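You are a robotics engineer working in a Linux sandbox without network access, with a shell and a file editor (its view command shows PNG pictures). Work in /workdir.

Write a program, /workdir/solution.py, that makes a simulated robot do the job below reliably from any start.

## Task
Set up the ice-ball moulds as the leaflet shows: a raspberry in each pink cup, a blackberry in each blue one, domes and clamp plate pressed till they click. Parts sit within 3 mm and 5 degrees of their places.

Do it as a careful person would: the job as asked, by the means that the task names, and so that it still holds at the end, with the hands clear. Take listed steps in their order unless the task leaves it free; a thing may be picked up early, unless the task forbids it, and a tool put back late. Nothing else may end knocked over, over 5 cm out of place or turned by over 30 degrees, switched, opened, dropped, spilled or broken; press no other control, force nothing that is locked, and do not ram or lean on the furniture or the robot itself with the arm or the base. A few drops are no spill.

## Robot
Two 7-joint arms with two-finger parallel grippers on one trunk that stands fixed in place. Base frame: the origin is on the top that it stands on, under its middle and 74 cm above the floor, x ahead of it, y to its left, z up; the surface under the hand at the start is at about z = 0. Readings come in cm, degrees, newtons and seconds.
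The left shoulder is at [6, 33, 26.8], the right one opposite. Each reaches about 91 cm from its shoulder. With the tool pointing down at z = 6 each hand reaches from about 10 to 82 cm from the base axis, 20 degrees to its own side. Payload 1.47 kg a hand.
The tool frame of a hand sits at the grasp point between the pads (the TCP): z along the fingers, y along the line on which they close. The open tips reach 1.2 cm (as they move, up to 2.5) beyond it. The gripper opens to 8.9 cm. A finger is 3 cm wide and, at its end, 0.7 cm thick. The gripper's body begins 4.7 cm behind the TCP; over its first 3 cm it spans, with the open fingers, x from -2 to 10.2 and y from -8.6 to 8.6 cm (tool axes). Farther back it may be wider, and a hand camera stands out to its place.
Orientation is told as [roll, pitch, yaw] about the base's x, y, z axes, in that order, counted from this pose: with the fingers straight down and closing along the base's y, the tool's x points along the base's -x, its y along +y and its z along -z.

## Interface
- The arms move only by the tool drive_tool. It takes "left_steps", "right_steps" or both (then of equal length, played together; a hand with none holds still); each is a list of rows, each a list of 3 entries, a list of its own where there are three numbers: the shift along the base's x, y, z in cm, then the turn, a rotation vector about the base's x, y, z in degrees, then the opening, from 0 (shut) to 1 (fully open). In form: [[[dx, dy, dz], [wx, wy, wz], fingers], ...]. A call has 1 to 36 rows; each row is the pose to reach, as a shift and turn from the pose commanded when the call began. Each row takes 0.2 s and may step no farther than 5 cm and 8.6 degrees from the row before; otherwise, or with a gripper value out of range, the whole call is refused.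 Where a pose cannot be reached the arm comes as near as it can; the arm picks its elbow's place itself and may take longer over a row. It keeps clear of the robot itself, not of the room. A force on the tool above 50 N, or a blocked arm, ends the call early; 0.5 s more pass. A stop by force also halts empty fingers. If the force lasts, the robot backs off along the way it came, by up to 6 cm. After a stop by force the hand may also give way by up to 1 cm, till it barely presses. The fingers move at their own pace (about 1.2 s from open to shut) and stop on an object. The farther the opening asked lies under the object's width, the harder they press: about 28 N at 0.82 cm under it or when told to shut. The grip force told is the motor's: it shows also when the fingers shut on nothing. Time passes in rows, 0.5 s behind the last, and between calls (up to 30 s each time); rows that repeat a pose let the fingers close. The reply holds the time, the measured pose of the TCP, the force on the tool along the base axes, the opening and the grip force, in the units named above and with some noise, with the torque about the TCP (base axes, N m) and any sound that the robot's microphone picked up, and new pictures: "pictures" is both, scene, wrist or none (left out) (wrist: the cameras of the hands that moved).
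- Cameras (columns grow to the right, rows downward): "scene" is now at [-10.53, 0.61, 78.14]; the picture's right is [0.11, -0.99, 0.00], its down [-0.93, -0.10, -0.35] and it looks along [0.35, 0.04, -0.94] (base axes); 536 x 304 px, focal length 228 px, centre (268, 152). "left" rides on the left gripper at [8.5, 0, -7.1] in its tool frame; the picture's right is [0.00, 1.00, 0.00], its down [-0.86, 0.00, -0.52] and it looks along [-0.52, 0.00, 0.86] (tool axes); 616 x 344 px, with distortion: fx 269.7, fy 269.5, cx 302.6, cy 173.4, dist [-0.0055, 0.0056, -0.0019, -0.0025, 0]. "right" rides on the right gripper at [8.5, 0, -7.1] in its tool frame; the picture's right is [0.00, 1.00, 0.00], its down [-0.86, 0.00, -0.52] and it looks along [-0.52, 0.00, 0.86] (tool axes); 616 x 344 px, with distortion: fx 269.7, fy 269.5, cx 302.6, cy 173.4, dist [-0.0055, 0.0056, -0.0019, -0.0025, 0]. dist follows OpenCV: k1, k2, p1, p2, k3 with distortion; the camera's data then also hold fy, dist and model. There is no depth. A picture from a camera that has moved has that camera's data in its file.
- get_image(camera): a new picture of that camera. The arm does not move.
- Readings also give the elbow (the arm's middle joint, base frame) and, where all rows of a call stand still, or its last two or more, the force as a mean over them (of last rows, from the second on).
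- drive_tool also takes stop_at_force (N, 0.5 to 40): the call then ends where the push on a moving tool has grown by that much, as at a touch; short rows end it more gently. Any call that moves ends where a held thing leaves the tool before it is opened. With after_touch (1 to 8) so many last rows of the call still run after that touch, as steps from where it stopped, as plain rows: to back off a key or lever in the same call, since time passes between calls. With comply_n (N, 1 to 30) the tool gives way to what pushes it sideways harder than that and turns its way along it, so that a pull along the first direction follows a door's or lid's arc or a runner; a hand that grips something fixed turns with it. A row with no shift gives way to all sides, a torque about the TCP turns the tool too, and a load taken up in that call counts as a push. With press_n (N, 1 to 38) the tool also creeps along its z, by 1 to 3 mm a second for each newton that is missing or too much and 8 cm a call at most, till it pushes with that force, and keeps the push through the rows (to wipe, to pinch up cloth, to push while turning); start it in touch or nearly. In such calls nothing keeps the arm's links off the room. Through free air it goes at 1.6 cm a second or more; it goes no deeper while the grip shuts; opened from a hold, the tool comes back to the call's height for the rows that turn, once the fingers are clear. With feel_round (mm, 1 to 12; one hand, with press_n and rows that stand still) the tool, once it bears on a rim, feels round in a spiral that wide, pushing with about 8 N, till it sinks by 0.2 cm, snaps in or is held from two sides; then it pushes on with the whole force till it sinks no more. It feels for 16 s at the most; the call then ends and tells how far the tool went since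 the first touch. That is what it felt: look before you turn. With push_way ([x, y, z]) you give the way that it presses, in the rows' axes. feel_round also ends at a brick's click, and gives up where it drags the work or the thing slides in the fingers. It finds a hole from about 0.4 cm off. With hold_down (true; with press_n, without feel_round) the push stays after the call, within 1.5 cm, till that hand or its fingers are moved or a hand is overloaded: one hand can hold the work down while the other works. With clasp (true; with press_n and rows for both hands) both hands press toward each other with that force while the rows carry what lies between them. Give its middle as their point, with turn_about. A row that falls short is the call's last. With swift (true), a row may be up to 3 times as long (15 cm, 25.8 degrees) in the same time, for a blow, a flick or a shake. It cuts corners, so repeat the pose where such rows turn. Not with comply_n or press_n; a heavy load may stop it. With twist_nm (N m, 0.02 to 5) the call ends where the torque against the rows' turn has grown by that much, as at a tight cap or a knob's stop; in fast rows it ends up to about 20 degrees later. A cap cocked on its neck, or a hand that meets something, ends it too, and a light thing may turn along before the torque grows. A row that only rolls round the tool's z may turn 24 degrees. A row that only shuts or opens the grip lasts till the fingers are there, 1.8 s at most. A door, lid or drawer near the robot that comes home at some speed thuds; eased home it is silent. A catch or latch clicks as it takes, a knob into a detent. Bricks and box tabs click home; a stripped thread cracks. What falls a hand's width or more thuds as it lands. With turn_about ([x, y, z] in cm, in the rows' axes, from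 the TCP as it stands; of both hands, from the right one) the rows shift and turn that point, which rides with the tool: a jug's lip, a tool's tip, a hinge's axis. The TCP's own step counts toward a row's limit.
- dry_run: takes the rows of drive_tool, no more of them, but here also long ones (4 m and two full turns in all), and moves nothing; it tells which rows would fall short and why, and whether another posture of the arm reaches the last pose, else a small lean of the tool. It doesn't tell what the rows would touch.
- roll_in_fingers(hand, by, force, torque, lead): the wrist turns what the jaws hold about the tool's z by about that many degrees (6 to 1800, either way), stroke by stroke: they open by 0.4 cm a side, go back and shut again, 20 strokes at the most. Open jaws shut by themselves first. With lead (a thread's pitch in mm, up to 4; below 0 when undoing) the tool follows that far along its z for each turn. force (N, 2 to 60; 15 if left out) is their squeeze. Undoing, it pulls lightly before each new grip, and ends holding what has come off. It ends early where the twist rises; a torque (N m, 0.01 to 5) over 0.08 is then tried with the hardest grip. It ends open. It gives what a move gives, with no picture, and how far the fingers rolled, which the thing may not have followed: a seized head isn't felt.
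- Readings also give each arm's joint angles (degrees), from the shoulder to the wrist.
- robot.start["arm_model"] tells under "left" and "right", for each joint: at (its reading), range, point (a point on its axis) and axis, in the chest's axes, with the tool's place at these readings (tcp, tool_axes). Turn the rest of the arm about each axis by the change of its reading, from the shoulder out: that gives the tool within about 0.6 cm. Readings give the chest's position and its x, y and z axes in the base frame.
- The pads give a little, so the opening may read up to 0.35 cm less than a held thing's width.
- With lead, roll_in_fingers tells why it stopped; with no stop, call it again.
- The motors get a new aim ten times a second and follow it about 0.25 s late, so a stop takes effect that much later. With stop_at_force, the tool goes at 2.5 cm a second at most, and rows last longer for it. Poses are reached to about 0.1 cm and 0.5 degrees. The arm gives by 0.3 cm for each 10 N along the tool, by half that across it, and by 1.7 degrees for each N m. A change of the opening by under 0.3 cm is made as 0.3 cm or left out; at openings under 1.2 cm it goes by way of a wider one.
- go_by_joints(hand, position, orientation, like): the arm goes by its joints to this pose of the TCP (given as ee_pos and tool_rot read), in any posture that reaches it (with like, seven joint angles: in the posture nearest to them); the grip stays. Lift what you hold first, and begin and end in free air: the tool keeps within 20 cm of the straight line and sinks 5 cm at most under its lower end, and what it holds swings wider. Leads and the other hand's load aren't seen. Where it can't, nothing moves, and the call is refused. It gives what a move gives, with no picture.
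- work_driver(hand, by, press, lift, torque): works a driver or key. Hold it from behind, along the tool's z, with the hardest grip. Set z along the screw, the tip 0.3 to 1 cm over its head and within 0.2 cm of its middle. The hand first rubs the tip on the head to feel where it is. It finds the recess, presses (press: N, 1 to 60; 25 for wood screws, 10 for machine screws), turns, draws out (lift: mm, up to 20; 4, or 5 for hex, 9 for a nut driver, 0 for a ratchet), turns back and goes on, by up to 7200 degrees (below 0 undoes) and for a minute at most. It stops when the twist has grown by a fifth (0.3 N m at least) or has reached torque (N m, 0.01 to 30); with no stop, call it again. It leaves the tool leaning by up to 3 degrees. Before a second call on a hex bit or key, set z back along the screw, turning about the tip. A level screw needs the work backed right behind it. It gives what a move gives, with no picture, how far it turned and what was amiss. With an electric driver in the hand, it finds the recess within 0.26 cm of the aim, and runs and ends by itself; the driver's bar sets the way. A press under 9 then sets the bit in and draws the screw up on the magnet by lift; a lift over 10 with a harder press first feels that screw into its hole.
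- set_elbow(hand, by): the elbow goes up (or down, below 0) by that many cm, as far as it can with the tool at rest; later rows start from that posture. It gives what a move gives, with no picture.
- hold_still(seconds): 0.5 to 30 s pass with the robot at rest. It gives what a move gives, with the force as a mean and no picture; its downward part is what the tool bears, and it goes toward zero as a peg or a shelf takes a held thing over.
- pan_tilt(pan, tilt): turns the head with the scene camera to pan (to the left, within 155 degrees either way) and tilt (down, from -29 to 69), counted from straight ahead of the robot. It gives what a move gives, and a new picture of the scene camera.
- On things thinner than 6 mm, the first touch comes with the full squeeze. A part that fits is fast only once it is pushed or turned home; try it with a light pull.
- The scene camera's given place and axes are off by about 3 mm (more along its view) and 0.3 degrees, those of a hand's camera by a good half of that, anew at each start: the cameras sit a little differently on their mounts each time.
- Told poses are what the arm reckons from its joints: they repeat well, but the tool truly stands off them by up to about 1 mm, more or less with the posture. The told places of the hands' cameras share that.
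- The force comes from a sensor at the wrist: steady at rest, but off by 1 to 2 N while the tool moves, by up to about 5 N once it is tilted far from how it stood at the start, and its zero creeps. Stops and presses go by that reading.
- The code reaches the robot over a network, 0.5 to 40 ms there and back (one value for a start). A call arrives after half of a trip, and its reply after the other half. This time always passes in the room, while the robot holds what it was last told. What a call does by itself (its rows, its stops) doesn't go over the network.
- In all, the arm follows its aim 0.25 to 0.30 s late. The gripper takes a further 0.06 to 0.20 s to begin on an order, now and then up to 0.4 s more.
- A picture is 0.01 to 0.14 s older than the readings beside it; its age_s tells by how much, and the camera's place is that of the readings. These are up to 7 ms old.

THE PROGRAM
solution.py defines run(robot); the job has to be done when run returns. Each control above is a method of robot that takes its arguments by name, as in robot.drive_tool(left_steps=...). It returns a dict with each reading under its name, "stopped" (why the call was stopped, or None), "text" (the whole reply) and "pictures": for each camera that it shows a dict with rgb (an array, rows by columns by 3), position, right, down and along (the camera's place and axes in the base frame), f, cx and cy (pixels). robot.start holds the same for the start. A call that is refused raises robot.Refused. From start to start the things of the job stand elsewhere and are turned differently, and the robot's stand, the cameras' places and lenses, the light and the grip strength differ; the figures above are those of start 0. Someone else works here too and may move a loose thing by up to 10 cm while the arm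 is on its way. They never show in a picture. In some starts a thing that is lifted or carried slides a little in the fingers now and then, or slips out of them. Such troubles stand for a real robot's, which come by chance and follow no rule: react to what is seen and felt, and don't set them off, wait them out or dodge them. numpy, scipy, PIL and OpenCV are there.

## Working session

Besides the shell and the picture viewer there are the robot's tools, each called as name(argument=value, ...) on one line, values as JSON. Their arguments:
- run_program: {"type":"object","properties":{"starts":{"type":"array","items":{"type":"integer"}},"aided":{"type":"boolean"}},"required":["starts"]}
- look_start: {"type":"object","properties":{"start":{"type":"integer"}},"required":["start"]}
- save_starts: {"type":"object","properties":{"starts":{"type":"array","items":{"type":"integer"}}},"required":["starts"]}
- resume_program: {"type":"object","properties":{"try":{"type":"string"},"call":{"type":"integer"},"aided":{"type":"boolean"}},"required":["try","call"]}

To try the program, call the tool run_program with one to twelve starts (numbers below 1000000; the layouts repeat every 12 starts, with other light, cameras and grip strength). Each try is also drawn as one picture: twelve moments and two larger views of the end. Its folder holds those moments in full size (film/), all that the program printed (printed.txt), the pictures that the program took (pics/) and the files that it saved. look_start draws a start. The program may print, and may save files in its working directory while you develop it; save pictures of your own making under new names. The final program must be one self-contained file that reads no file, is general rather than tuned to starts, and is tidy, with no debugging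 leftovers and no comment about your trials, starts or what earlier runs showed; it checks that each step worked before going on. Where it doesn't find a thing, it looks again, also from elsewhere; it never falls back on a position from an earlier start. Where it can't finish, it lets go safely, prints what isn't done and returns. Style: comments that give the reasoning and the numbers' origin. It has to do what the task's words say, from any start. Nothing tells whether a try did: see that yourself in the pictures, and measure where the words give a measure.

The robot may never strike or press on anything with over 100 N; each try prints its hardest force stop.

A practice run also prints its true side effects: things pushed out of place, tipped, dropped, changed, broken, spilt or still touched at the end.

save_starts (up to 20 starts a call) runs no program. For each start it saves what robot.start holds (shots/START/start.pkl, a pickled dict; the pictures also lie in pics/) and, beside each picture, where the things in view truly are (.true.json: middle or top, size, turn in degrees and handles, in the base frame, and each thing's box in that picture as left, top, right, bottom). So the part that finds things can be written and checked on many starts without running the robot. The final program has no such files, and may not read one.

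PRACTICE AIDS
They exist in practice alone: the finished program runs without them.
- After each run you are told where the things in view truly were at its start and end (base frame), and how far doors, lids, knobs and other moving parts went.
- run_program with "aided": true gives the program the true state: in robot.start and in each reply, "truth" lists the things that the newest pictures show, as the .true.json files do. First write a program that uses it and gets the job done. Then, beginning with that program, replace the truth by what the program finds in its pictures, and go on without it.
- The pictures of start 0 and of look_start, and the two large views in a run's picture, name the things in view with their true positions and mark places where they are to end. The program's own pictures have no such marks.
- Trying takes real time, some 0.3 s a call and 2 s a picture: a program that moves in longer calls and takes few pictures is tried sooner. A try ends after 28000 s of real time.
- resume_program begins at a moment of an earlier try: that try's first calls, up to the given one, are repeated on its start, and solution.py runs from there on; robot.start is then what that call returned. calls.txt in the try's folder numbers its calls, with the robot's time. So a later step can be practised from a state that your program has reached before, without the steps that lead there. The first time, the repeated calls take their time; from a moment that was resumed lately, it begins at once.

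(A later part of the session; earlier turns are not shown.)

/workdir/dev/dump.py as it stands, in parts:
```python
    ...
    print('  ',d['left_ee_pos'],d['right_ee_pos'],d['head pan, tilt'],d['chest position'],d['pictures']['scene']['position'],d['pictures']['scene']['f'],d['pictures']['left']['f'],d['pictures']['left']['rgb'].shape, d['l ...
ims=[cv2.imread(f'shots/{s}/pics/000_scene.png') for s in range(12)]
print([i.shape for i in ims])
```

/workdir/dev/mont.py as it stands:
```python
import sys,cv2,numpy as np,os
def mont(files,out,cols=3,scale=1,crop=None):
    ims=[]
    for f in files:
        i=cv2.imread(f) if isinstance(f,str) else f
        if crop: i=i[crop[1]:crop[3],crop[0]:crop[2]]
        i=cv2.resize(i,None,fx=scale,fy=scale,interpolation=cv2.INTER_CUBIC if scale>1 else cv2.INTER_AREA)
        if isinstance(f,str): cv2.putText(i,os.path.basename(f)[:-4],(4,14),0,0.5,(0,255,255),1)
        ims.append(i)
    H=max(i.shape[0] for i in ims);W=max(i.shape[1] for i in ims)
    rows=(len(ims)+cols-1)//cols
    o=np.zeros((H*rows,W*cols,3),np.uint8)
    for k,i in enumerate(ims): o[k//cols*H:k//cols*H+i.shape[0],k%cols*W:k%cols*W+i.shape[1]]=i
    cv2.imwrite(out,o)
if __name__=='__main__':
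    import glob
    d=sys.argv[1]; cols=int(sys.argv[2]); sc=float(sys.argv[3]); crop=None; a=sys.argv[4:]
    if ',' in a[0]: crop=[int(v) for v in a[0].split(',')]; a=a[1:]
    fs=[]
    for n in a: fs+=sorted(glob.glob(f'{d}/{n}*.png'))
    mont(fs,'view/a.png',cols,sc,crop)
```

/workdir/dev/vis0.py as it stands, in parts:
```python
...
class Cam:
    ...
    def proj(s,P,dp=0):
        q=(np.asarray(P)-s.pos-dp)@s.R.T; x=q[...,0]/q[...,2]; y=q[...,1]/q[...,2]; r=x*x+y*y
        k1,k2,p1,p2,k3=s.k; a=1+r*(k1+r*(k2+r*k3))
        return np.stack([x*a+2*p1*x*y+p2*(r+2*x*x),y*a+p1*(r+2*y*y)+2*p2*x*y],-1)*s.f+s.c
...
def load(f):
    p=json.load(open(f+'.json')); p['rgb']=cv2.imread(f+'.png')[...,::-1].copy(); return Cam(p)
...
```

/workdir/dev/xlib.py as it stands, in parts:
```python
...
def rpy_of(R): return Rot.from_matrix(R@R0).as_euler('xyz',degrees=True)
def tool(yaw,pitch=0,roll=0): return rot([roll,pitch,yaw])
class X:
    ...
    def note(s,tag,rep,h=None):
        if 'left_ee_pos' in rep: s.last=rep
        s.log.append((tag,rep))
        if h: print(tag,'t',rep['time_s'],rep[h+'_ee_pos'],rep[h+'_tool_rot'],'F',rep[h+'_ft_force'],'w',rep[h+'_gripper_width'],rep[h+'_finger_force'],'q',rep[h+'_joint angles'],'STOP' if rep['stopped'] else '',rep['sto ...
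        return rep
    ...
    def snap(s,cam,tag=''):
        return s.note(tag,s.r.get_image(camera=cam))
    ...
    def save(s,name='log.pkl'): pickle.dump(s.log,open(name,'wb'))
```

View /workdir/view/a.png

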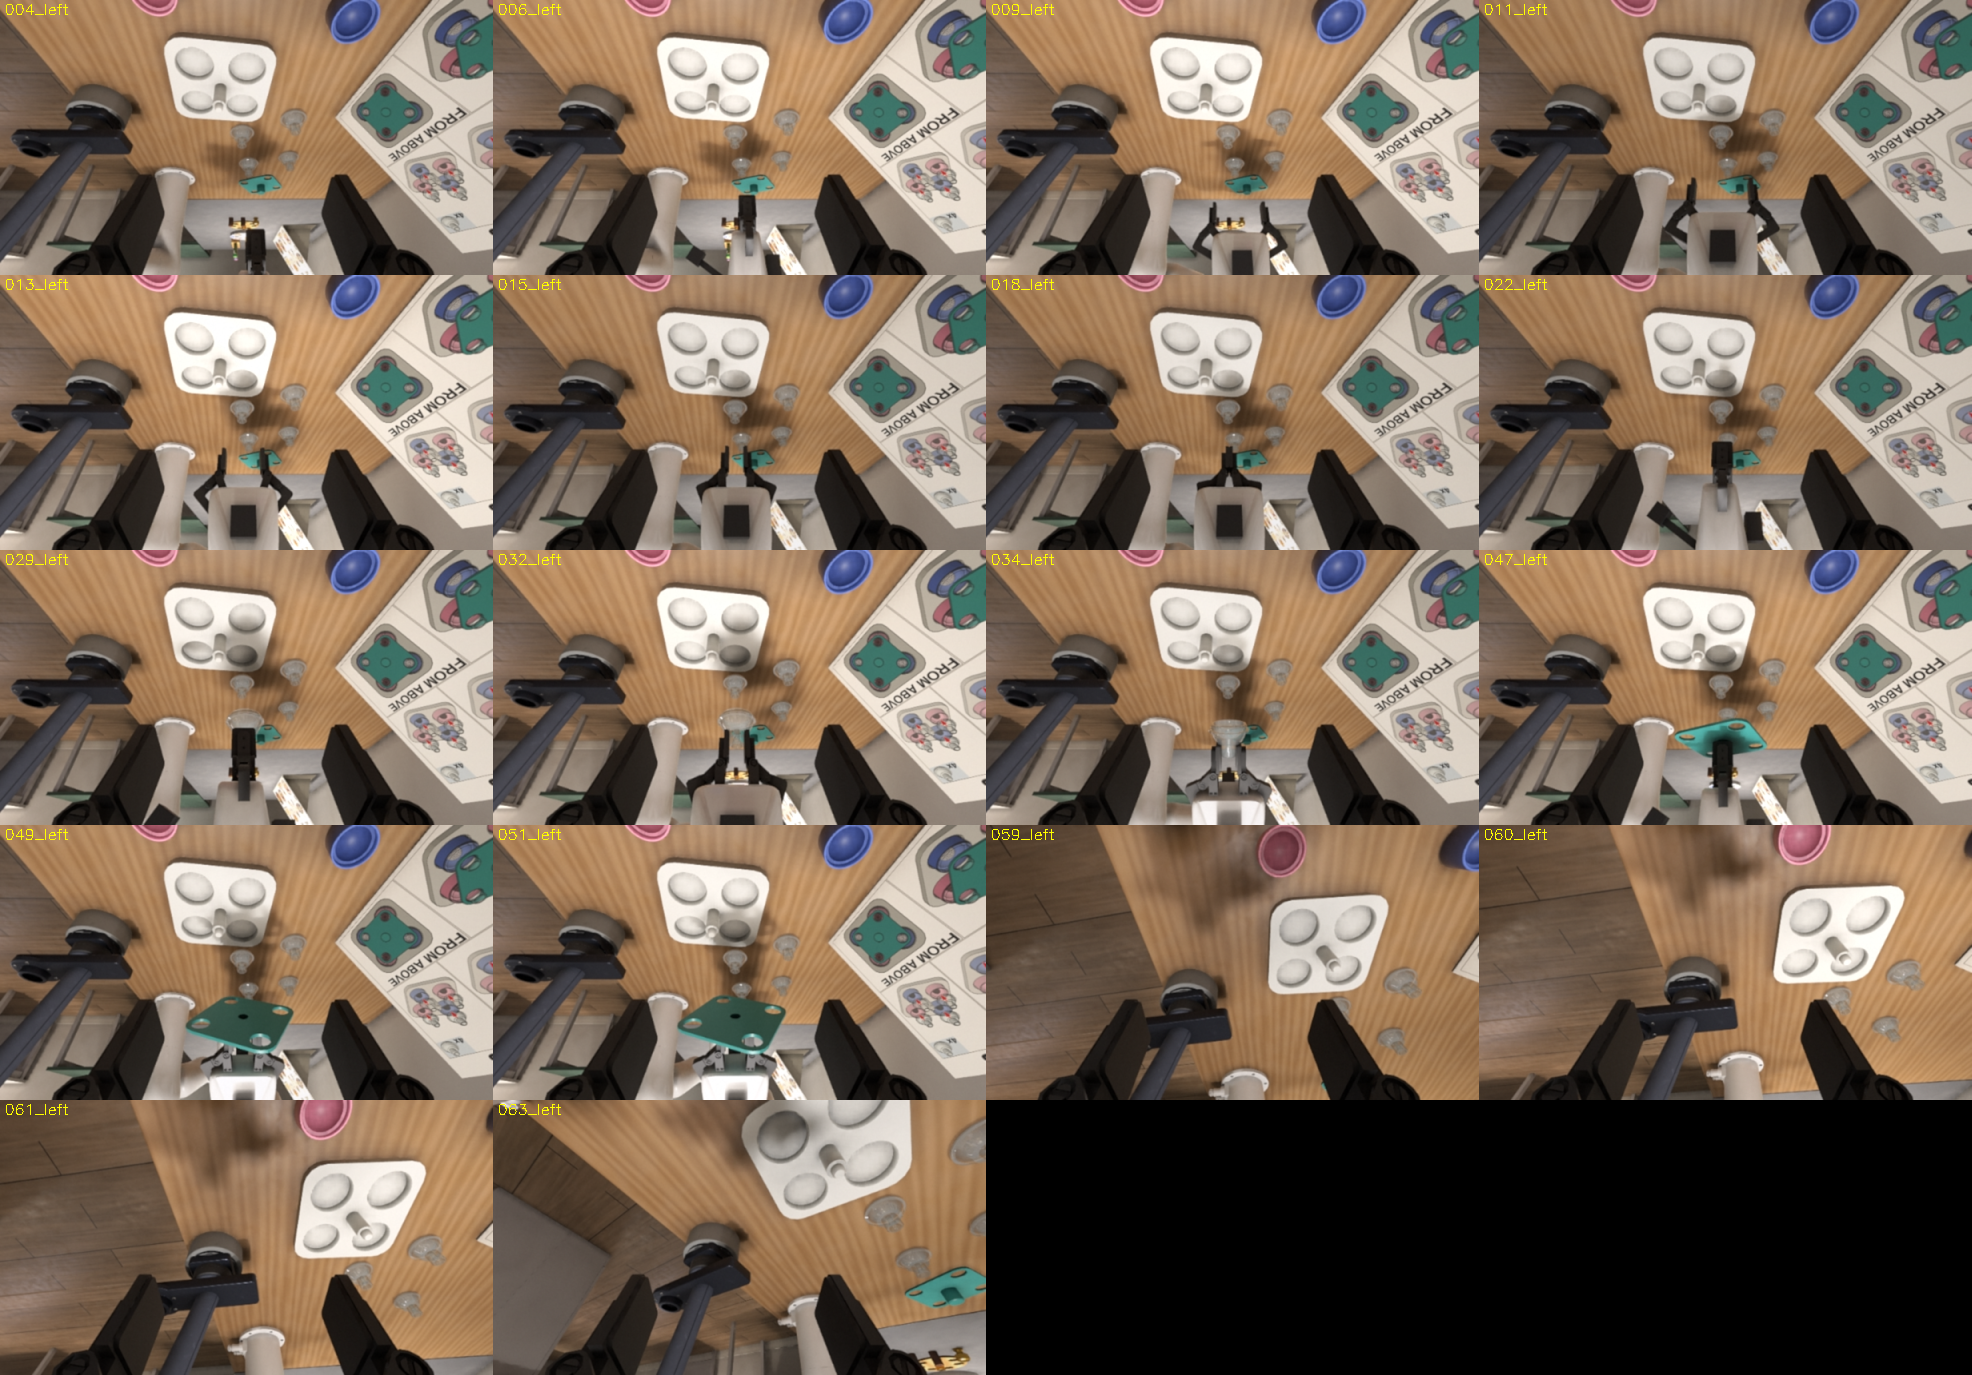

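```bash
cd /workdir; cat > dev/m2.py <<'E'
import sys; sys.path.insert(0,'dev')
from vis0 import *
from mont import mont
def plane(cam,O,U,V,ur,vr,res=0.05,grid=5,gamma=.55):
    vv,uu=np.meshgrid(np.arange(vr[1],vr[0],-res),np.arange(ur[0],ur[1],res),indexing='ij')
    P=np.array(O)+uu[...,None]*np.array(U)+vv[...,None]*np.array(V)
    uv=cam.proj(P).astype(np.float32)
    im=cv2.remap((255*(cam.rgb[...,::-1]/255.)**gamma).astype(np.uint8),uv[...,0],uv[...,1],cv2.INTER_CUBIC)
    o=im.copy()
    for u in np.arange(np.ceil(ur[0]/grid)*grid,ur[1],grid):
        x=int((u-ur[0])/res); cv2.line(o,(x,0),(x,im.shape[0]),(0,255,0),1); cv2.putText(im,'%g'%u,(x+2,im.shape[0]-4),0,.4,(0,0,255))
    for v in np.arange(np.ceil(vr[0]/grid)*grid,vr[1],grid):
        y=int((vr[1]-v)/res); cv2.line(o,(0,y),(im.shape[1],y),(0,255,0),1); cv2.putText(im,'%g'%v,(2,y-2),0,.4,(0,0,255))
    return cv2.addWeighted(im,.7,o,.3,0)
if __name__=='__main__':
    D='runs/004_start2/pics/'
    ims=[plane(load(D+n+'_left'),[0,0,0],[1,0,0],[0,0,1],(-20,12),(-3,35),.07) for n in ['004','059','060','063']]
    c=load('runs/003_start2/pics/032_scene'); ims+=[plane(c,[0,0,z],[1,0,0],[0,1,0],(-20,12),(-15,15),.07) for z in (0,12)]
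    c=load('runs/003_start2/pics/034_scene'); ims+=[plane(c,[0,0,z],[1,0,0],[0,1,0],(-20,12),(-15,15),.07) for z in (12,)]
    c=load('runs/003_start2/pics/031_scene'); ims+=[plane(c,[0,0,z],[1,0,0],[0,1,0],(-20,12),(-15,15),.07) for z in (12,)]
    mont(ims,'view/a.png',4)
E
python3 dev/m2.py
```

```text
(no output)
```

View /workdir/view/a.png

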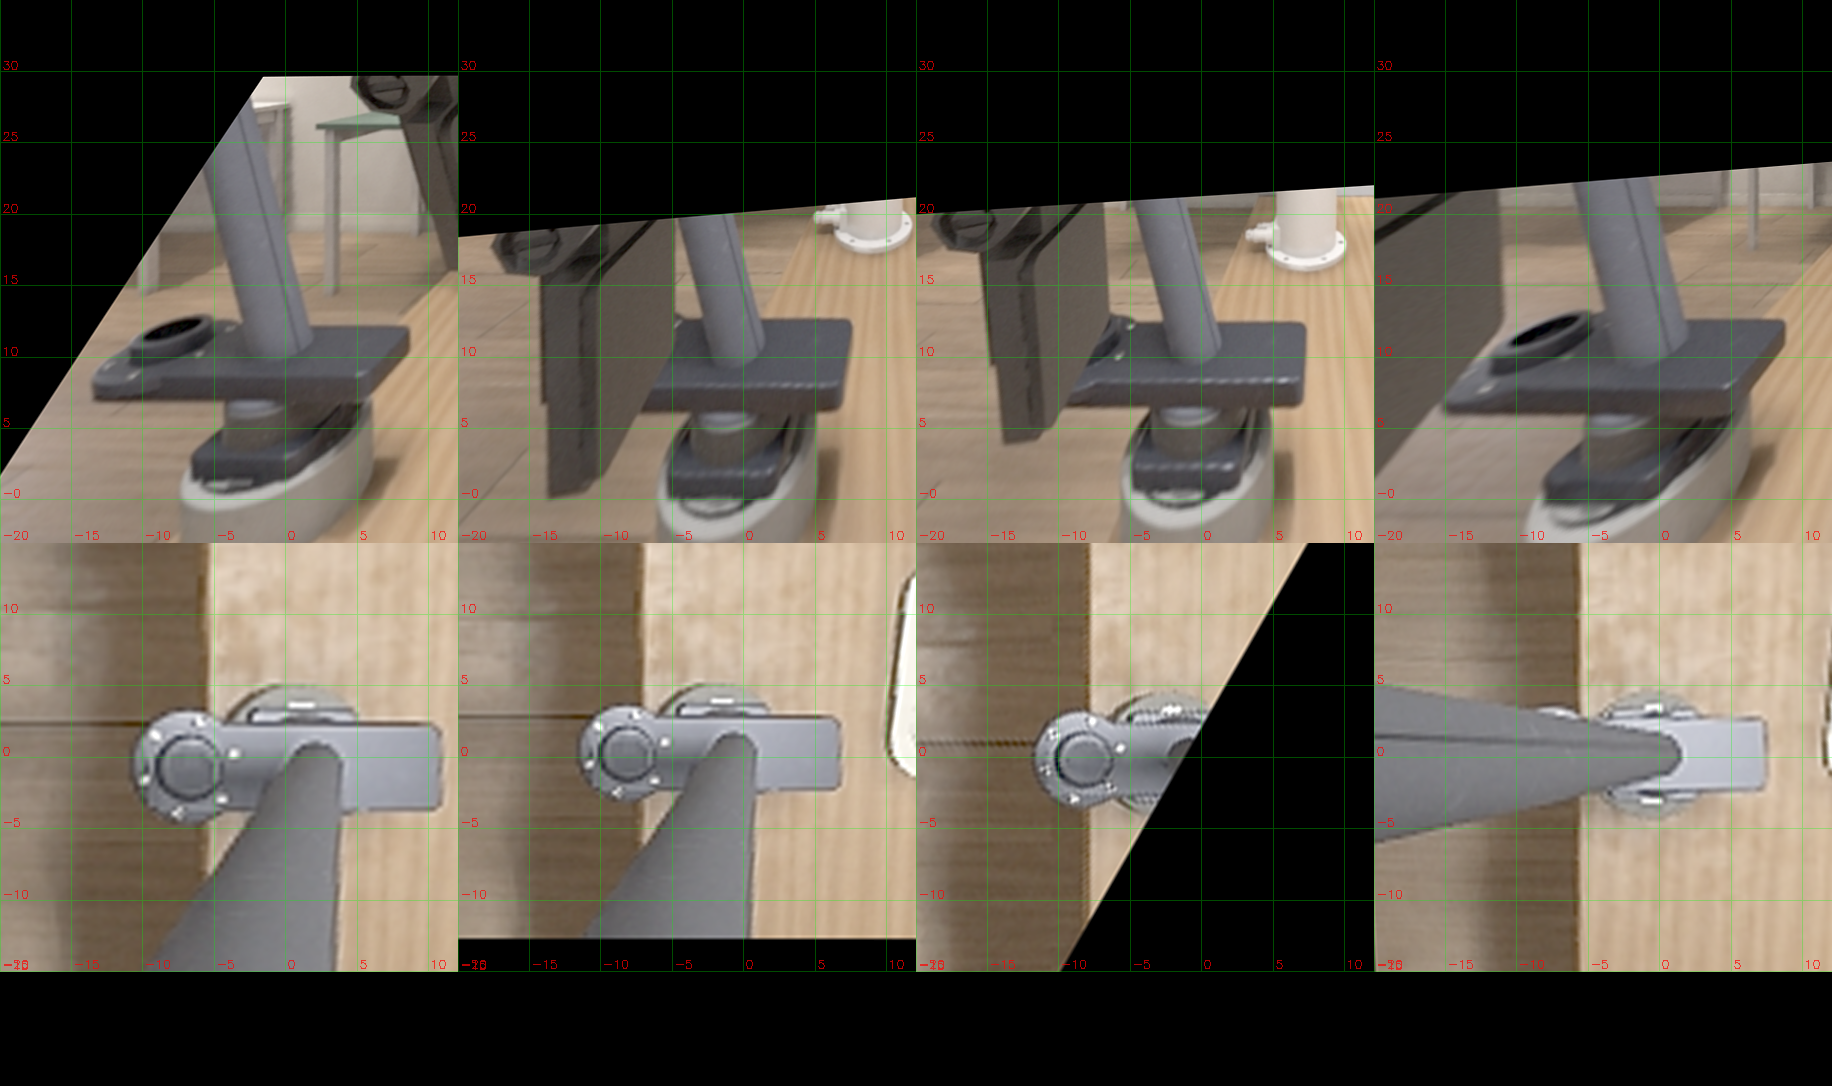

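```bash
cd /workdir; cat > dev/k1.py <<'E'
import sys; sys.path.insert(0,'dev')
from xlib import *
np.set_printoptions(precision=3,suppress=True,linewidth=150)
def zero(m,chest):
    P=np.array(m['point'])+chest; A=np.array(m['axis']); t=np.array(m['tcp'])+chest; R=np.array(m['tool_axes']).T
    for j in range(7):
        Q=Rot.from_rotvec(-A[j]/np.linalg.norm(A[j])*m['at'][j],degrees=True).as_matrix()
        P[j+1:]=(P[j+1:]-P[j])@Q.T+P[j]; A[j+1:]=A[j+1:]@Q.T; t=Q@(t-P[j])+P[j]; R=Q@R
    return P,A,t,R
for s in (0,5):
  d=pickle.load(open(f'shots/{s}/start.pkl','rb'))
  for h in ('left','right'):
    P,A,t,R=zero(d['arm_model'][h],np.array(d['chest position']))
    if s==0: print(h); print(np.c_[P,A]); print(t,R)
    else: print(h,P[-1],t)
E
python3 dev/k1.py; cat > dev/m3.py <<'E'
import sys; sys.path.insert(0,'dev')
from m2 import *
D='runs/004_start2/pics/'
ims=[]
for n in ['011','013','015','018','022']:
    ims.append(plane(load(D+n+'_left'),[28,-3.04,17],[1,0,0],[0,0,1],(-11,11),(-4,16),.05,grid=2))
ims.append(plane(load(D+'006_left'),[30,-12,18],[1,0,0],[0,0,1],(-11,11),(-4,16),.05,grid=2))
ims.append(plane(load(D+'029_left'),[28,3.07,21.5],[1,0,0],[0,0,1],(-5.5,5.5),(-6,4),.025,grid=1))
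ims.append(plane(load(D+'032_left'),[28,2.95,21.5],[1,0,0],[0,0,1],(-5.5,5.5),(-6,4),.025,grid=1))
mont(ims,'view/a.png',4)
E
python3 dev/m3.py
```

```text
left
[[  6.     33.     26.77    0.      0.     -1.   ]
 [  6.     33.     26.77    0.      1.      0.   ]
 [  6.001  32.998  56.07   -0.     -0.     -1.   ]
 [ 11.253  33.002  56.075  -0.      1.      0.   ]
 [  3.503  32.999  90.327   0.      0.     -1.   ]
 [  3.503  32.999  90.327  -0.      1.      0.   ]
 [ -4.094  33.001 100.035  -0.      0.     -1.   ]]
[ -4.093  33.    115.005] [[-1.  0.  0.]
 [-0. -1. -0.]
 [ 0. -0.  1.]]
right
[[  6.    -33.     26.77    0.      0.      1.   ]
 [  6.    -33.     26.77   -0.      1.      0.   ]
 [  5.998 -32.999  56.074   0.     -0.      1.   ]
 [ 11.252 -32.999  56.07    0.      1.     -0.   ]
 [  3.496 -33.004  90.314   0.      0.      1.   ]
 [  3.496 -33.004  90.314  -0.      1.     -0.   ]
 [ -4.106 -32.994 100.019   0.      0.      1.   ]]
[ -4.106 -32.989 114.999] [[-1. -0.  0.]
 [ 0. -1.  0.]
 [ 0.  0.  1.]]
left [ -4.109  32.995 100.061] [ -4.114  32.995 115.041]
right [ -4.11  -32.997 100.057] [ -4.107 -32.998 115.037]
```

View /workdir/view/a.png

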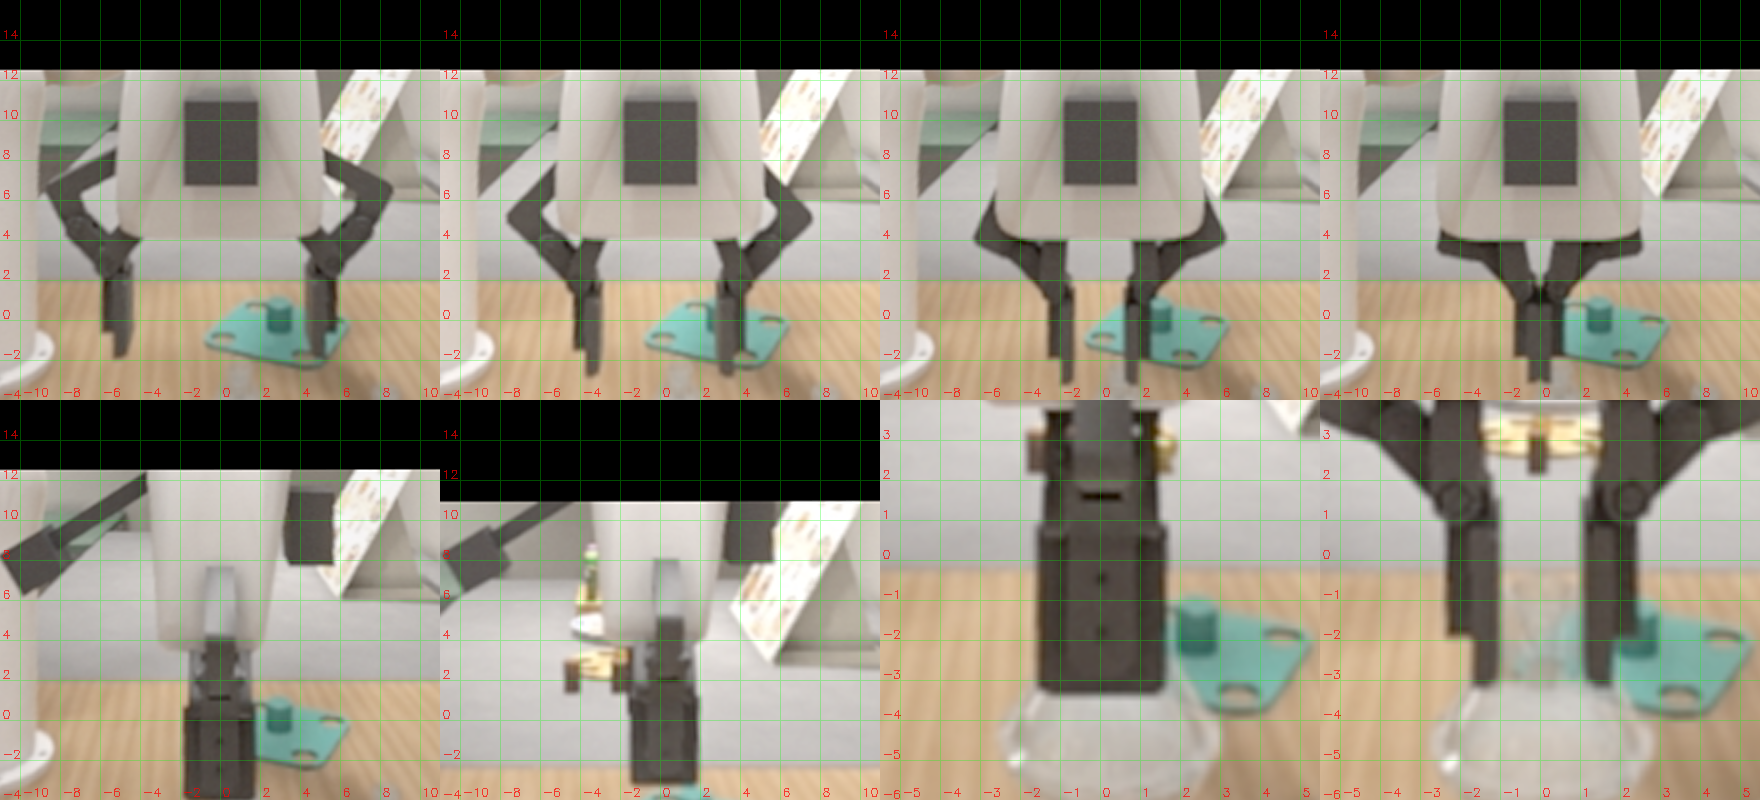

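```bash
cd /workdir; cat > dev/m4.py <<'E'
import sys; sys.path.insert(0,'dev')
from m2 import *
ims=[]
for s in range(12):
    c=load(f'shots/{s}/pics/000_scene')
    im=plane(c,[0,0,0],[0,-1,0],[1,0,0],(-90,90),(-35,100),.35,grid=20,gamma=.8)
    T={}
    for k in ['scene','left','right']:
        for t in json.load(open(f'shots/{s}/pics/000_{k}.true.json'))['things']: T[t['name']]=t
    L=T['leaflet']; a=np.radians(L['yaw']); u=np.array([np.cos(a),np.sin(a)]); v=np.array([-u[1],u[0]])
    P=np.array([np.array(L['centre'][:2])+u*21*i+v*9.65*j for i,j in[(1,1),(1,-1),(-1,-1),(-1,1)]])
    cv2.polylines(im,[np.int32(np.c_[(-P[:,1]+90)/.35,(100-P[:,0])/.35])],True,(255,0,0),1)
    cv2.putText(im,str(s),(40,20),0,.7,(0,255,255),2)
    ims.append(im)
mont(ims,'view/a.png',4)
c=load('shots/4/pics/000_left'); print(c.at([[340,200],[540,200]],-74+8), c.at([[315,10],[311,330],[100,337]],0))
c=load('shots/0/pics/000_left'); print(c.at([[490,146],[610,146]],-74+8), c.at([[300,265],[400,265]],0))
E
python3 dev/m4.py
```

```text
[[ 79.60821933  91.6780191  -66.        ]
 [ 79.85555509 192.85662613 -66.        ]] [[-1.75597091 74.701127    0.        ]
 [76.84033454 75.45224525  0.        ]
 [80.42856185 13.74081827  0.        ]]
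[[ 76.41272874 123.87499182 -66.        ]
 [ 76.73470981 176.89178813 -66.        ]] [[74.64060914 40.59723806  0.        ]
 [74.77556678 63.32203859  0.        ]]
```

View /workdir/view/a.png

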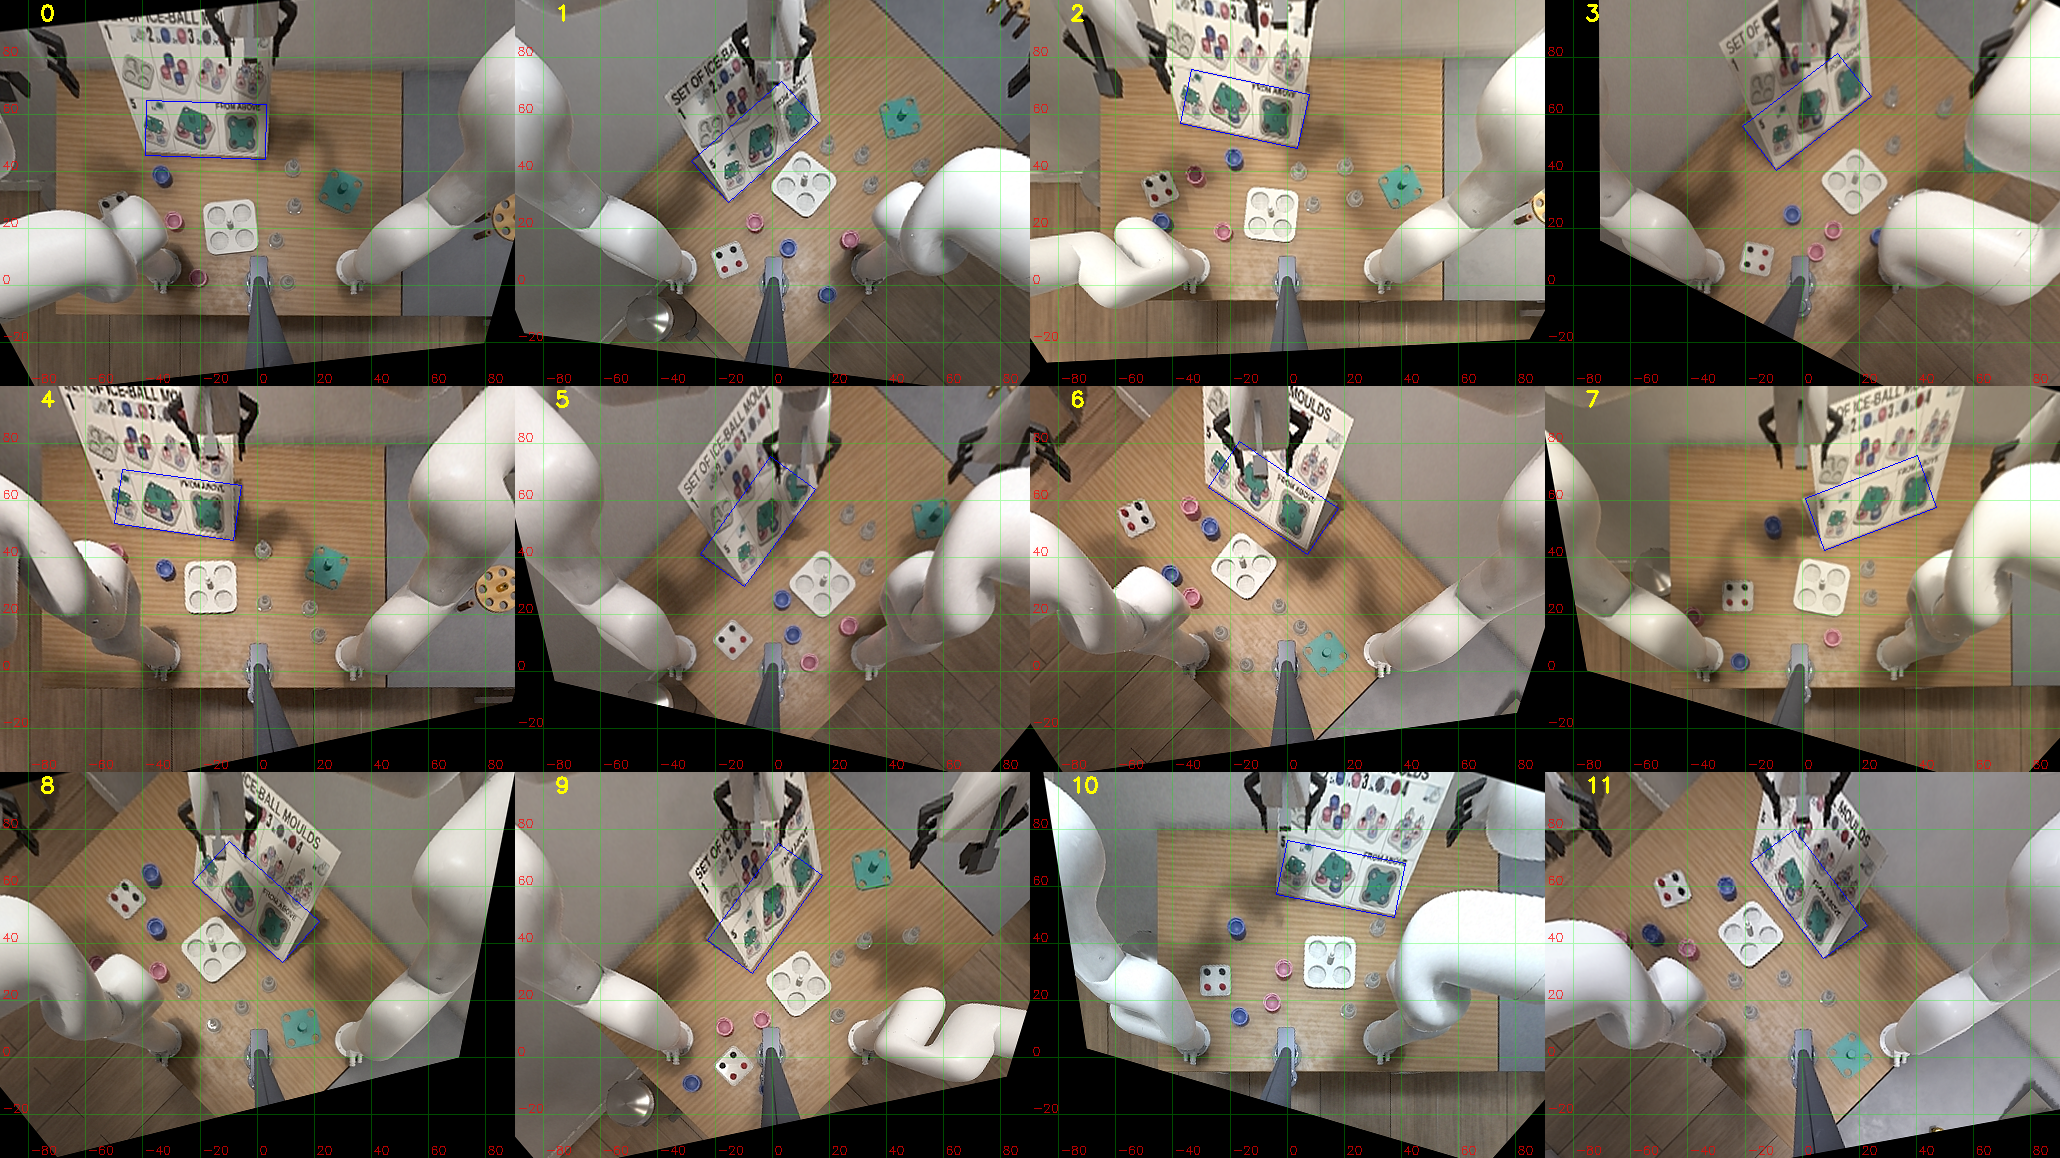

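```bash
cd /workdir; mkdir -p src; cat > dev/kin0.py <<'E'
def rz(a):
    c,s,o=np.cos(a),np.sin(a),np.zeros_like(a)
    return np.stack([c,-s,o,s,c,o,o,o,o+1],-1).reshape(np.shape(a)+(3,3))
def ry(a):
    c,s,o=np.cos(a),np.sin(a),np.zeros_like(a)
    return np.stack([c,o,s,o,o+1,o,-s,o,c],-1).reshape(np.shape(a)+(3,3))
UP=np.array([5.25,0,29.3]); FORE=np.array([-7.75,0,34.25]); HAND=np.array([-7.6,0,24.7]); FLIP=np.diag([-1.,-1,1])
class Kin:
    def __init__(s,start,h):
        m=start['arm_model'][h]; s.S=np.array(m['point'][0])+np.array(start['chest position']); g=np.sign(m['axis'][0][2]); s.sg=np.array([g,1,g,1,g,1,g]); s.lim=np.array(m['range'])
    def frames(s,q):
        q=np.radians(np.asarray(q,float)*s.sg); R1=rz(q[...,0]); R2=R1@ry(q[...,1]); R3=R2@rz(q[...,2]); R4=R3@ry(q[...,3]); R5=R4@rz(q[...,4]); R6=R5@ry(q[...,5]); R7=R6@rz(q[...,6])@FLIP
        E=s.S+R3@UP; W=E+R4@FORE; T=W+R6@HAND; S=np.broadcast_to(s.S,E.shape)
        return [(S,R1),(S,R2),(E,R3),(E,R4),(W,R5),(W,R6),(T,R7)]
    def ik(s,p,R,q7):
        q7=np.radians(np.asarray(q7,float)*s.sg[6]); R6=R@FLIP@rz(-q7); d=p-R6@HAND-s.S; L=np.linalg.norm(d,axis=-1); d=d/L[...,None]
        l1,l2=np.linalg.norm(UP),np.linalg.norm(FORE)
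        with np.errstate(invalid='ignore'):
            q4=np.arccos((L*L-l1*l1-l2*l2)/(2*l1*l2))+np.arctan2(UP[0],UP[2])-np.arctan2(FORE[0],FORE[2])
            v=(ry(-q4)@UP+FORE)/L[...,None]; y6=R6[...,1]; k=(d*y6).sum(-1); e1=y6-d*k[...,None]; n=np.linalg.norm(e1,axis=-1); e1=e1/n[...,None]; e2=np.cross(d,e1)
            a=-v[...,2]*k/n; b=np.sqrt(v[...,0]**2-a*a); out=[]
        for sb in (1,-1):
            z4=d*v[...,2:3]+e1*a[...,None]+e2*(sb*b)[...,None]; x4=(d-z4*v[...,2:3])/v[...,0:1]; R4=np.stack([x4,np.cross(z4,x4),z4],-1)
            R3=R4@ry(-q4); M=np.swapaxes(R4,-1,-2)@R6; q5=np.arctan2(-M[...,0,1],M[...,1,1]); q6=np.arctan2(-M[...,2,0],M[...,2,2])
            for f in (1,-1):
                out.append(np.stack([np.arctan2(f*R3[...,1,2],f*R3[...,0,2]),f*np.arccos(np.clip(R3[...,2,2],-1,1)),np.arctan2(f*R3[...,2,1],-f*R3[...,2,0]),q4,q5,q6,q7+0*q4],-1))
        Q=np.degrees(np.stack(out,-2))*s.sg; Q[...,3]%=360
        return Q,((Q>s.lim[:,0]+2)&(Q<s.lim[:,1]-2)).all(-1)
E
cat > dev/k2.py <<'E'
import sys; sys.path.insert(0,'dev')
from xlib import *
exec(open('dev/kin0.py').read())
np.set_printoptions(precision=1,suppress=True,linewidth=150)
st=pickle.load(open('shots/2/start.pkl','rb')); K={h:Kin(st,h) for h in('left','right')}
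log=pickle.load(open('runs/004_start2/log.pkl','rb')); e=[]
for t,r in log:
    if 'time_s' in r:
        for h in K:
            p,R=K[h].frames(r[h+'_joint angles'])[-1]; e.append(p-r[h+'_ee_pos'])
print(np.abs(e).max(0)*10,'mm')
for h,p,y in [('right',[30,0,20],0),('left',[30,30,20],180)]:
    Q,ok=K[h].ik(np.array(p,float),tool(y),np.arange(-170,171,10.))
    Q=Q[ok]; F=K[h].frames(Q); print(np.abs(F[-1][0]-p).max(),np.abs(F[-1][1]-tool(y)).max()); print(np.c_[Q,F[2][0]][F[2][0][:,2]>35])
E
python3 dev/k2.py
```

```text
[0.9 0.8 0.7] mm
5.3290705182007514e-14 1.745715146631667e-15
[[ 141.3   61.2 -109.4  127.4   55.9   86.5 -170.   -10.3  -13.6   42.4]
 [ -38.7  -61.2   70.6  127.4   55.9   86.5 -170.   -10.3  -13.6   42.4]
 [ 149.8   42.9 -108.5  129.3   42.5   72.8 -160.    -7.7  -19.3   49.4]
 [ -30.2  -42.9   71.5  129.3   42.5   72.8 -160.    -7.7  -19.3   49.4]
 [ 159.2   29.1 -112.5  130.8   29.8   64.5 -150.    -3.9  -24.    53.4]
 [ -20.8  -29.1   67.5  130.8   29.8   64.5 -150.    -3.9  -24.    53.4]
 [  -5.6  -18.1   55.9  131.8   17.4   59.8 -140.     0.1  -28.1   55.6]
 [-150.    10.7 -157.   132.3    4.9   57.7 -130.     4.4  -31.6   56.5]
 [  30.   -10.7   23.   132.3    4.9   57.7 -130.     4.4  -31.6   56.5]
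 [ -91.9   11.8  147.4  132.3   -7.4   57.9 -120.     8.8  -34.7   56.4]
 [  88.1  -11.8  -32.6  132.3   -7.4   57.9 -120.     8.8  -34.7   56.4]
 [ -62.4   20.1  120.7  131.7  -19.9   60.5 -110.    13.5  -37.6   55.2]
 [ 117.6  -20.1  -59.3  131.7  -19.9   60.5 -110.    13.5  -37.6   55.2]
 [ -49.1   31.6  111.2  130.5  -32.4   65.8 -100.    18.7  -40.2   52.8]
 [ 130.9  -31.6  -68.8  130.5  -32.4   65.8 -100.    18.7  -40.2   52.8]
 [ -40.2   46.2  108.3  128.9  -45.2   75.   -90.    24.5  -42.1   48.3]
 [ 139.8  -46.2  -71.7  128.9  -45.2   75.   -90.    24.5  -42.1   48.3]
 [ -31.4   65.7  110.3  126.9  -58.8   90.3  -80.    30.7  -42.3   40.5]
 [ 148.6  -65.7  -69.7  126.9  -58.8   90.3  -80.    30.7  -42.3   40.5]
 [ 107.1   63.1  -98.4  105.  -118.1  -90.5    0.     3.4   -6.8   40.7]
 [ -72.9  -63.1   81.6  105.  -118.1  -90.5    0.     3.4   -6.8   40.7]
 [ 107.4   48.1  -86.7  102.7 -130.9  -79.2   10.     4.4  -10.5   46.2]
 [ -72.6  -48.1   93.3  102.7 -130.9  -79.2   10.     4.4  -10.5   46.2]
 [ 104.1   36.9  -74.5  100.8 -142.5  -72.1   20.     6.4  -13.6   49.4]
 [ -75.9  -36.9  105.5  100.8 -142.5  -72.1   20.     6.4  -13.6   49.4]
 [  96.8   28.4  -59.4   99.3 -153.7  -67.6   30.     8.6  -16.3   51.3]
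 [ -83.2  -28.4  120.6   99.3 -153.7  -67.6   30.     8.6  -16.3   51.3]
 [  83.7   22.1  -39.3   98.3 -164.7  -65.    40.    10.9  -18.7   52.4]
 [ -96.3  -22.1  140.7   98.3 -164.7  -65.    40.    10.9  -18.7   52.4]
 [  21.1   23.2   43.9   98.5  162.5  -65.4   70.    18.7  -24.2   52.2]
 [-158.9  -23.2 -136.1   98.5  162.5  -65.4   70.    18.7  -24.2   52.2]
 [   9.3   29.9   62.8   99.6  151.5  -68.3   80.    21.7  -25.7   51. ]
 [-170.7  -29.9 -117.2   99.6  151.5  -68.3   80.    21.7  -25.7   51. ]
 [   2.9   38.9   77.1  101.2  140.2  -73.3   90.    25.   -26.9   48.9]
 [   0.3   50.7   89.1  103.1  128.4  -81.   100.    28.7  -27.6   45.3]]
3.197442310920451e-14 8.211438281761216e-16
[[-133.9   15.6  147.8  135.4  170.3  -58.3 -160.     5.5   37.5   56.2]
 [  46.1  -15.6  -32.2  135.4  170.3  -58.3 -160.     5.5   37.5   56.2]
 [-114.5   20.7  133.8  135.9  162.9  -59.9 -150.     6.6   40.9   55.5]
 [  65.5  -20.7  -46.2  135.9  162.9  -59.9 -150.     6.6   40.9   55.5]
 [-101.7   27.3  126.5  136.8  155.5  -62.5 -140.     8.    44.3   54.3]
 [  78.3  -27.3  -53.5  136.8  155.5  -62.5 -140.     8.    44.3   54.3]
 [ -92.1   35.   122.7  138.   148.2  -66.3 -130.     9.9   47.6   52.4]
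 [  87.9  -35.   -57.3  138.   148.2  -66.3 -130.     9.9   47.6   52.4]
 [ -84.    43.9  121.   139.5  141.2  -71.6 -120.    12.4   50.8   49.8]
 [  96.   -43.9  -59.   139.5  141.2  -71.6 -120.    12.4   50.8   49.8]
 [ -76.6   54.2  120.6  141.1  134.6  -78.6 -110.    15.6   53.5   46.1]
 [ 103.4  -54.2  -59.4  141.1  134.6  -78.6 -110.    15.6   53.5   46.1]
 [ -69.    66.   121.3  143.   128.6  -87.8 -100.    19.4   55.4   41.2]
 [ 111.   -66.   -58.7  143.   128.6  -87.8 -100.    19.4   55.4   41.2]
 [ 122.    76.  -132.7  155.2   45.6   93.2  -40.    -5.3    7.6   37.3]
 [ -58.   -76.    47.3  155.2   45.6   93.2  -40.    -5.3    7.6   37.3]
 [ 134.7   64.9 -138.5  156.8   37.2   82.9  -30.    -9.    12.9   42.8]
 [ -45.3  -64.9   41.5  156.8   37.2   82.9  -30.    -9.    12.9   42.8]
 [ 147.9   56.6 -147.1  158.1   27.9   75.6  -20.   -11.2   18.9   46.6]
 [ -32.1  -56.6   32.9  158.1   27.9   75.6  -20.   -11.2   18.9   46.6]
 [ 161.9   51.1 -158.1  159.1   17.9   70.8  -10.   -12.1   25.    49. ]
 [ -18.1  -51.1   21.9  159.1   17.9   70.8  -10.   -12.1   25.    49. ]
 [  -3.5  -48.1    9.4  159.6    7.5   68.3   -0.   -12.3   31.    50.2]
 [  11.4  -47.6   -3.8  159.7   -3.1   67.9   10.   -11.7   36.9   50.4]
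 [-153.8   49.5  163.2  159.3  -13.6   69.5   20.   -10.4   42.8   49.6]
 [  26.2  -49.5  -16.8  159.3  -13.6   69.5   20.   -10.4   42.8   49.6]
 [-139.5   54.   151.5  158.6  -23.8   73.3   30.    -8.3   48.5   47.8]
 [  40.5  -54.   -28.5  158.6  -23.8   73.3   30.    -8.3   48.5   47.8]
 [-126.    61.1  141.8  157.4  -33.4   79.5   40.    -5.3   54.    44.6]
 [  54.   -61.1  -38.2  157.4  -33.4   79.5   40.    -5.3   54.    44.6]
 [-113.1   71.   134.8  155.9  -42.2   88.5   50.    -1.    58.8   39.8]
 [  66.9  -71.   -45.2  155.9  -42.2   88.5   50.    -1.    58.8   39.8]
 [  79.9   71.5 -122.   143.8 -126.4  -92.3  110.    15.1    7.3   38.8]
 [-100.1  -71.5   58.   143.8 -126.4  -92.3  110.    15.1    7.3   38.8]
 [  87.6   59.  -120.7  141.9 -132.   -82.2  120.    11.5    9.5   44.2]
 [ -92.4  -59.    59.3  141.9 -132.   -82.2  120.    11.5    9.5   44.2]
 [  95.1   48.  -120.7  140.2 -138.4  -74.3  130.     8.7   12.7   48.4]
 [ -84.9  -48.    59.3  140.2 -138.4  -74.3  130.     8.7   12.7   48.4]
 [ 102.8   38.6 -121.8  138.6 -145.2  -68.3  140.     6.8   16.3   51.4]
 [ -77.2  -38.6   58.2  138.6 -145.2  -68.3  140.     6.8   16.3   51.4]
 [ 111.6   30.4 -124.6  137.3 -152.4  -63.9  150.     5.5   20.    53.6]
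 [ -68.4  -30.4   55.4  137.3 -152.4  -63.9  150.     5.5   20.    53.6]
 [ 122.8   23.3 -130.1  136.3 -159.7  -60.8  160.     4.8   23.7   55. ]
 [ -57.2  -23.3   49.9  136.3 -159.7  -60.8  160.     4.8   23.7   55. ]
 [ 138.9   17.5 -140.8  135.6 -167.2  -58.8  170.     4.5   27.2   56. ]
 [ -41.1  -17.5   39.2  135.6 -167.2  -58.8  170.     4.5   27.2   56. ]]
```

```bash
cd /workdir; cat > dev/e3.py <<'E'
np.set_printoptions(precision=1,suppress=True,linewidth=150)
def run(robot):
    x=X(robot); K={h:Kin(robot.start,h) for h in('left','right')}
    def gj(h,q,tag=''):
        q=np.array(q,float); p,R=K[h].frames(q)[-1]; q0=np.array(x.last[h+'_joint angles']); t0=x.last['time_s']; w=time.time()
        try:
            r=robot.go_by_joints(hand=h,position=list(p),orientation=list(rpy_of(R)),like=list(q)); x.note(tag,r)
            print(tag,'dt %.1f real %.1f'%(r['time_s']-t0,time.time()-w),'maxdq %.0f'%np.abs(q-q0).max(),'err',np.array(r[h+'_joint angles'])-q,np.array(r[h+'_ee_pos'])-p,r['stopped'],[l for l in r['text'].split('\n') if not l.startswith(('left_','right_','chest','head','time'))])
        except robot.Refused as e: print(tag,'refused',e)
    try:
        gj('right',[0,-10,0,110,0,80,-137],'a')
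        gj('right',[0,-10,0,110,0,80,0],'b'); x.snap('scene')
        gj('right',[5,-10,0,110,0,80,0],'b2')
        gj('right',[25,-10,0,110,0,80,0],'b3')
        gj('right',[-20.8,-29.1,67.5,130.8,29.8,64.5,-150],'swivel'); x.snap('scene')
        gj('right',[117.6,-20.1,-59.3,131.7,-19.9,60.5,-110],'swivel2'); x.snap('scene')
        gj('right',[30,-10,0,110,0,80,0],'c')
        gj('right',[30,-10,0,100,0,-20,0],'d'); x.snap('scene')
        gj('right',[30,-10,0,100,160,-20,0],'e')
        gj('right',[30,-10,0,110,170,-80,0],'f'); x.snap('scene')
        gj('right',[30,-10,0,100,0,0,0],'g')
        gj('right',[0,-10,0,120,0,70,0],'h')
        gj('left',[20,-20,0,120,0,80,-30],'l')
        gj('left',[60,-50,0,150,0,10,0],'l'); x.snap('left')
        gj('left',[70,-60,0,160,0,-30,0],'l'); x.snap('left')
        gj('left',[70,-60,0,150,0,0,170],'l'); x.snap('left')
        gj('left',[70,-60,0,150,0,-30,170],'l'); x.snap('left')
        gj('right',[60,-10,0,120,0,70,0],'h'); x.snap('left')
        gj('right',[0,-10,0,120,0,70,0],'h')
        gj('left',[0,-10,0,120,0,70,0],'h')
        for p,t in [((0,30),'a'),((0,0),'b')]:
            r=robot.pan_tilt(pan=p[0],tilt=p[1]); x.note('pan',r)
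        r=robot.pan_tilt(pan=-60,tilt=35); x.note('pan',r)
        r=robot.pan_tilt(pan=60,tilt=35); x.note('pan',r)
    finally:
        x.save()
E
cat dev/xlib.py dev/kin0.py dev/e3.py > solution.py
```

```text
(no output)
```

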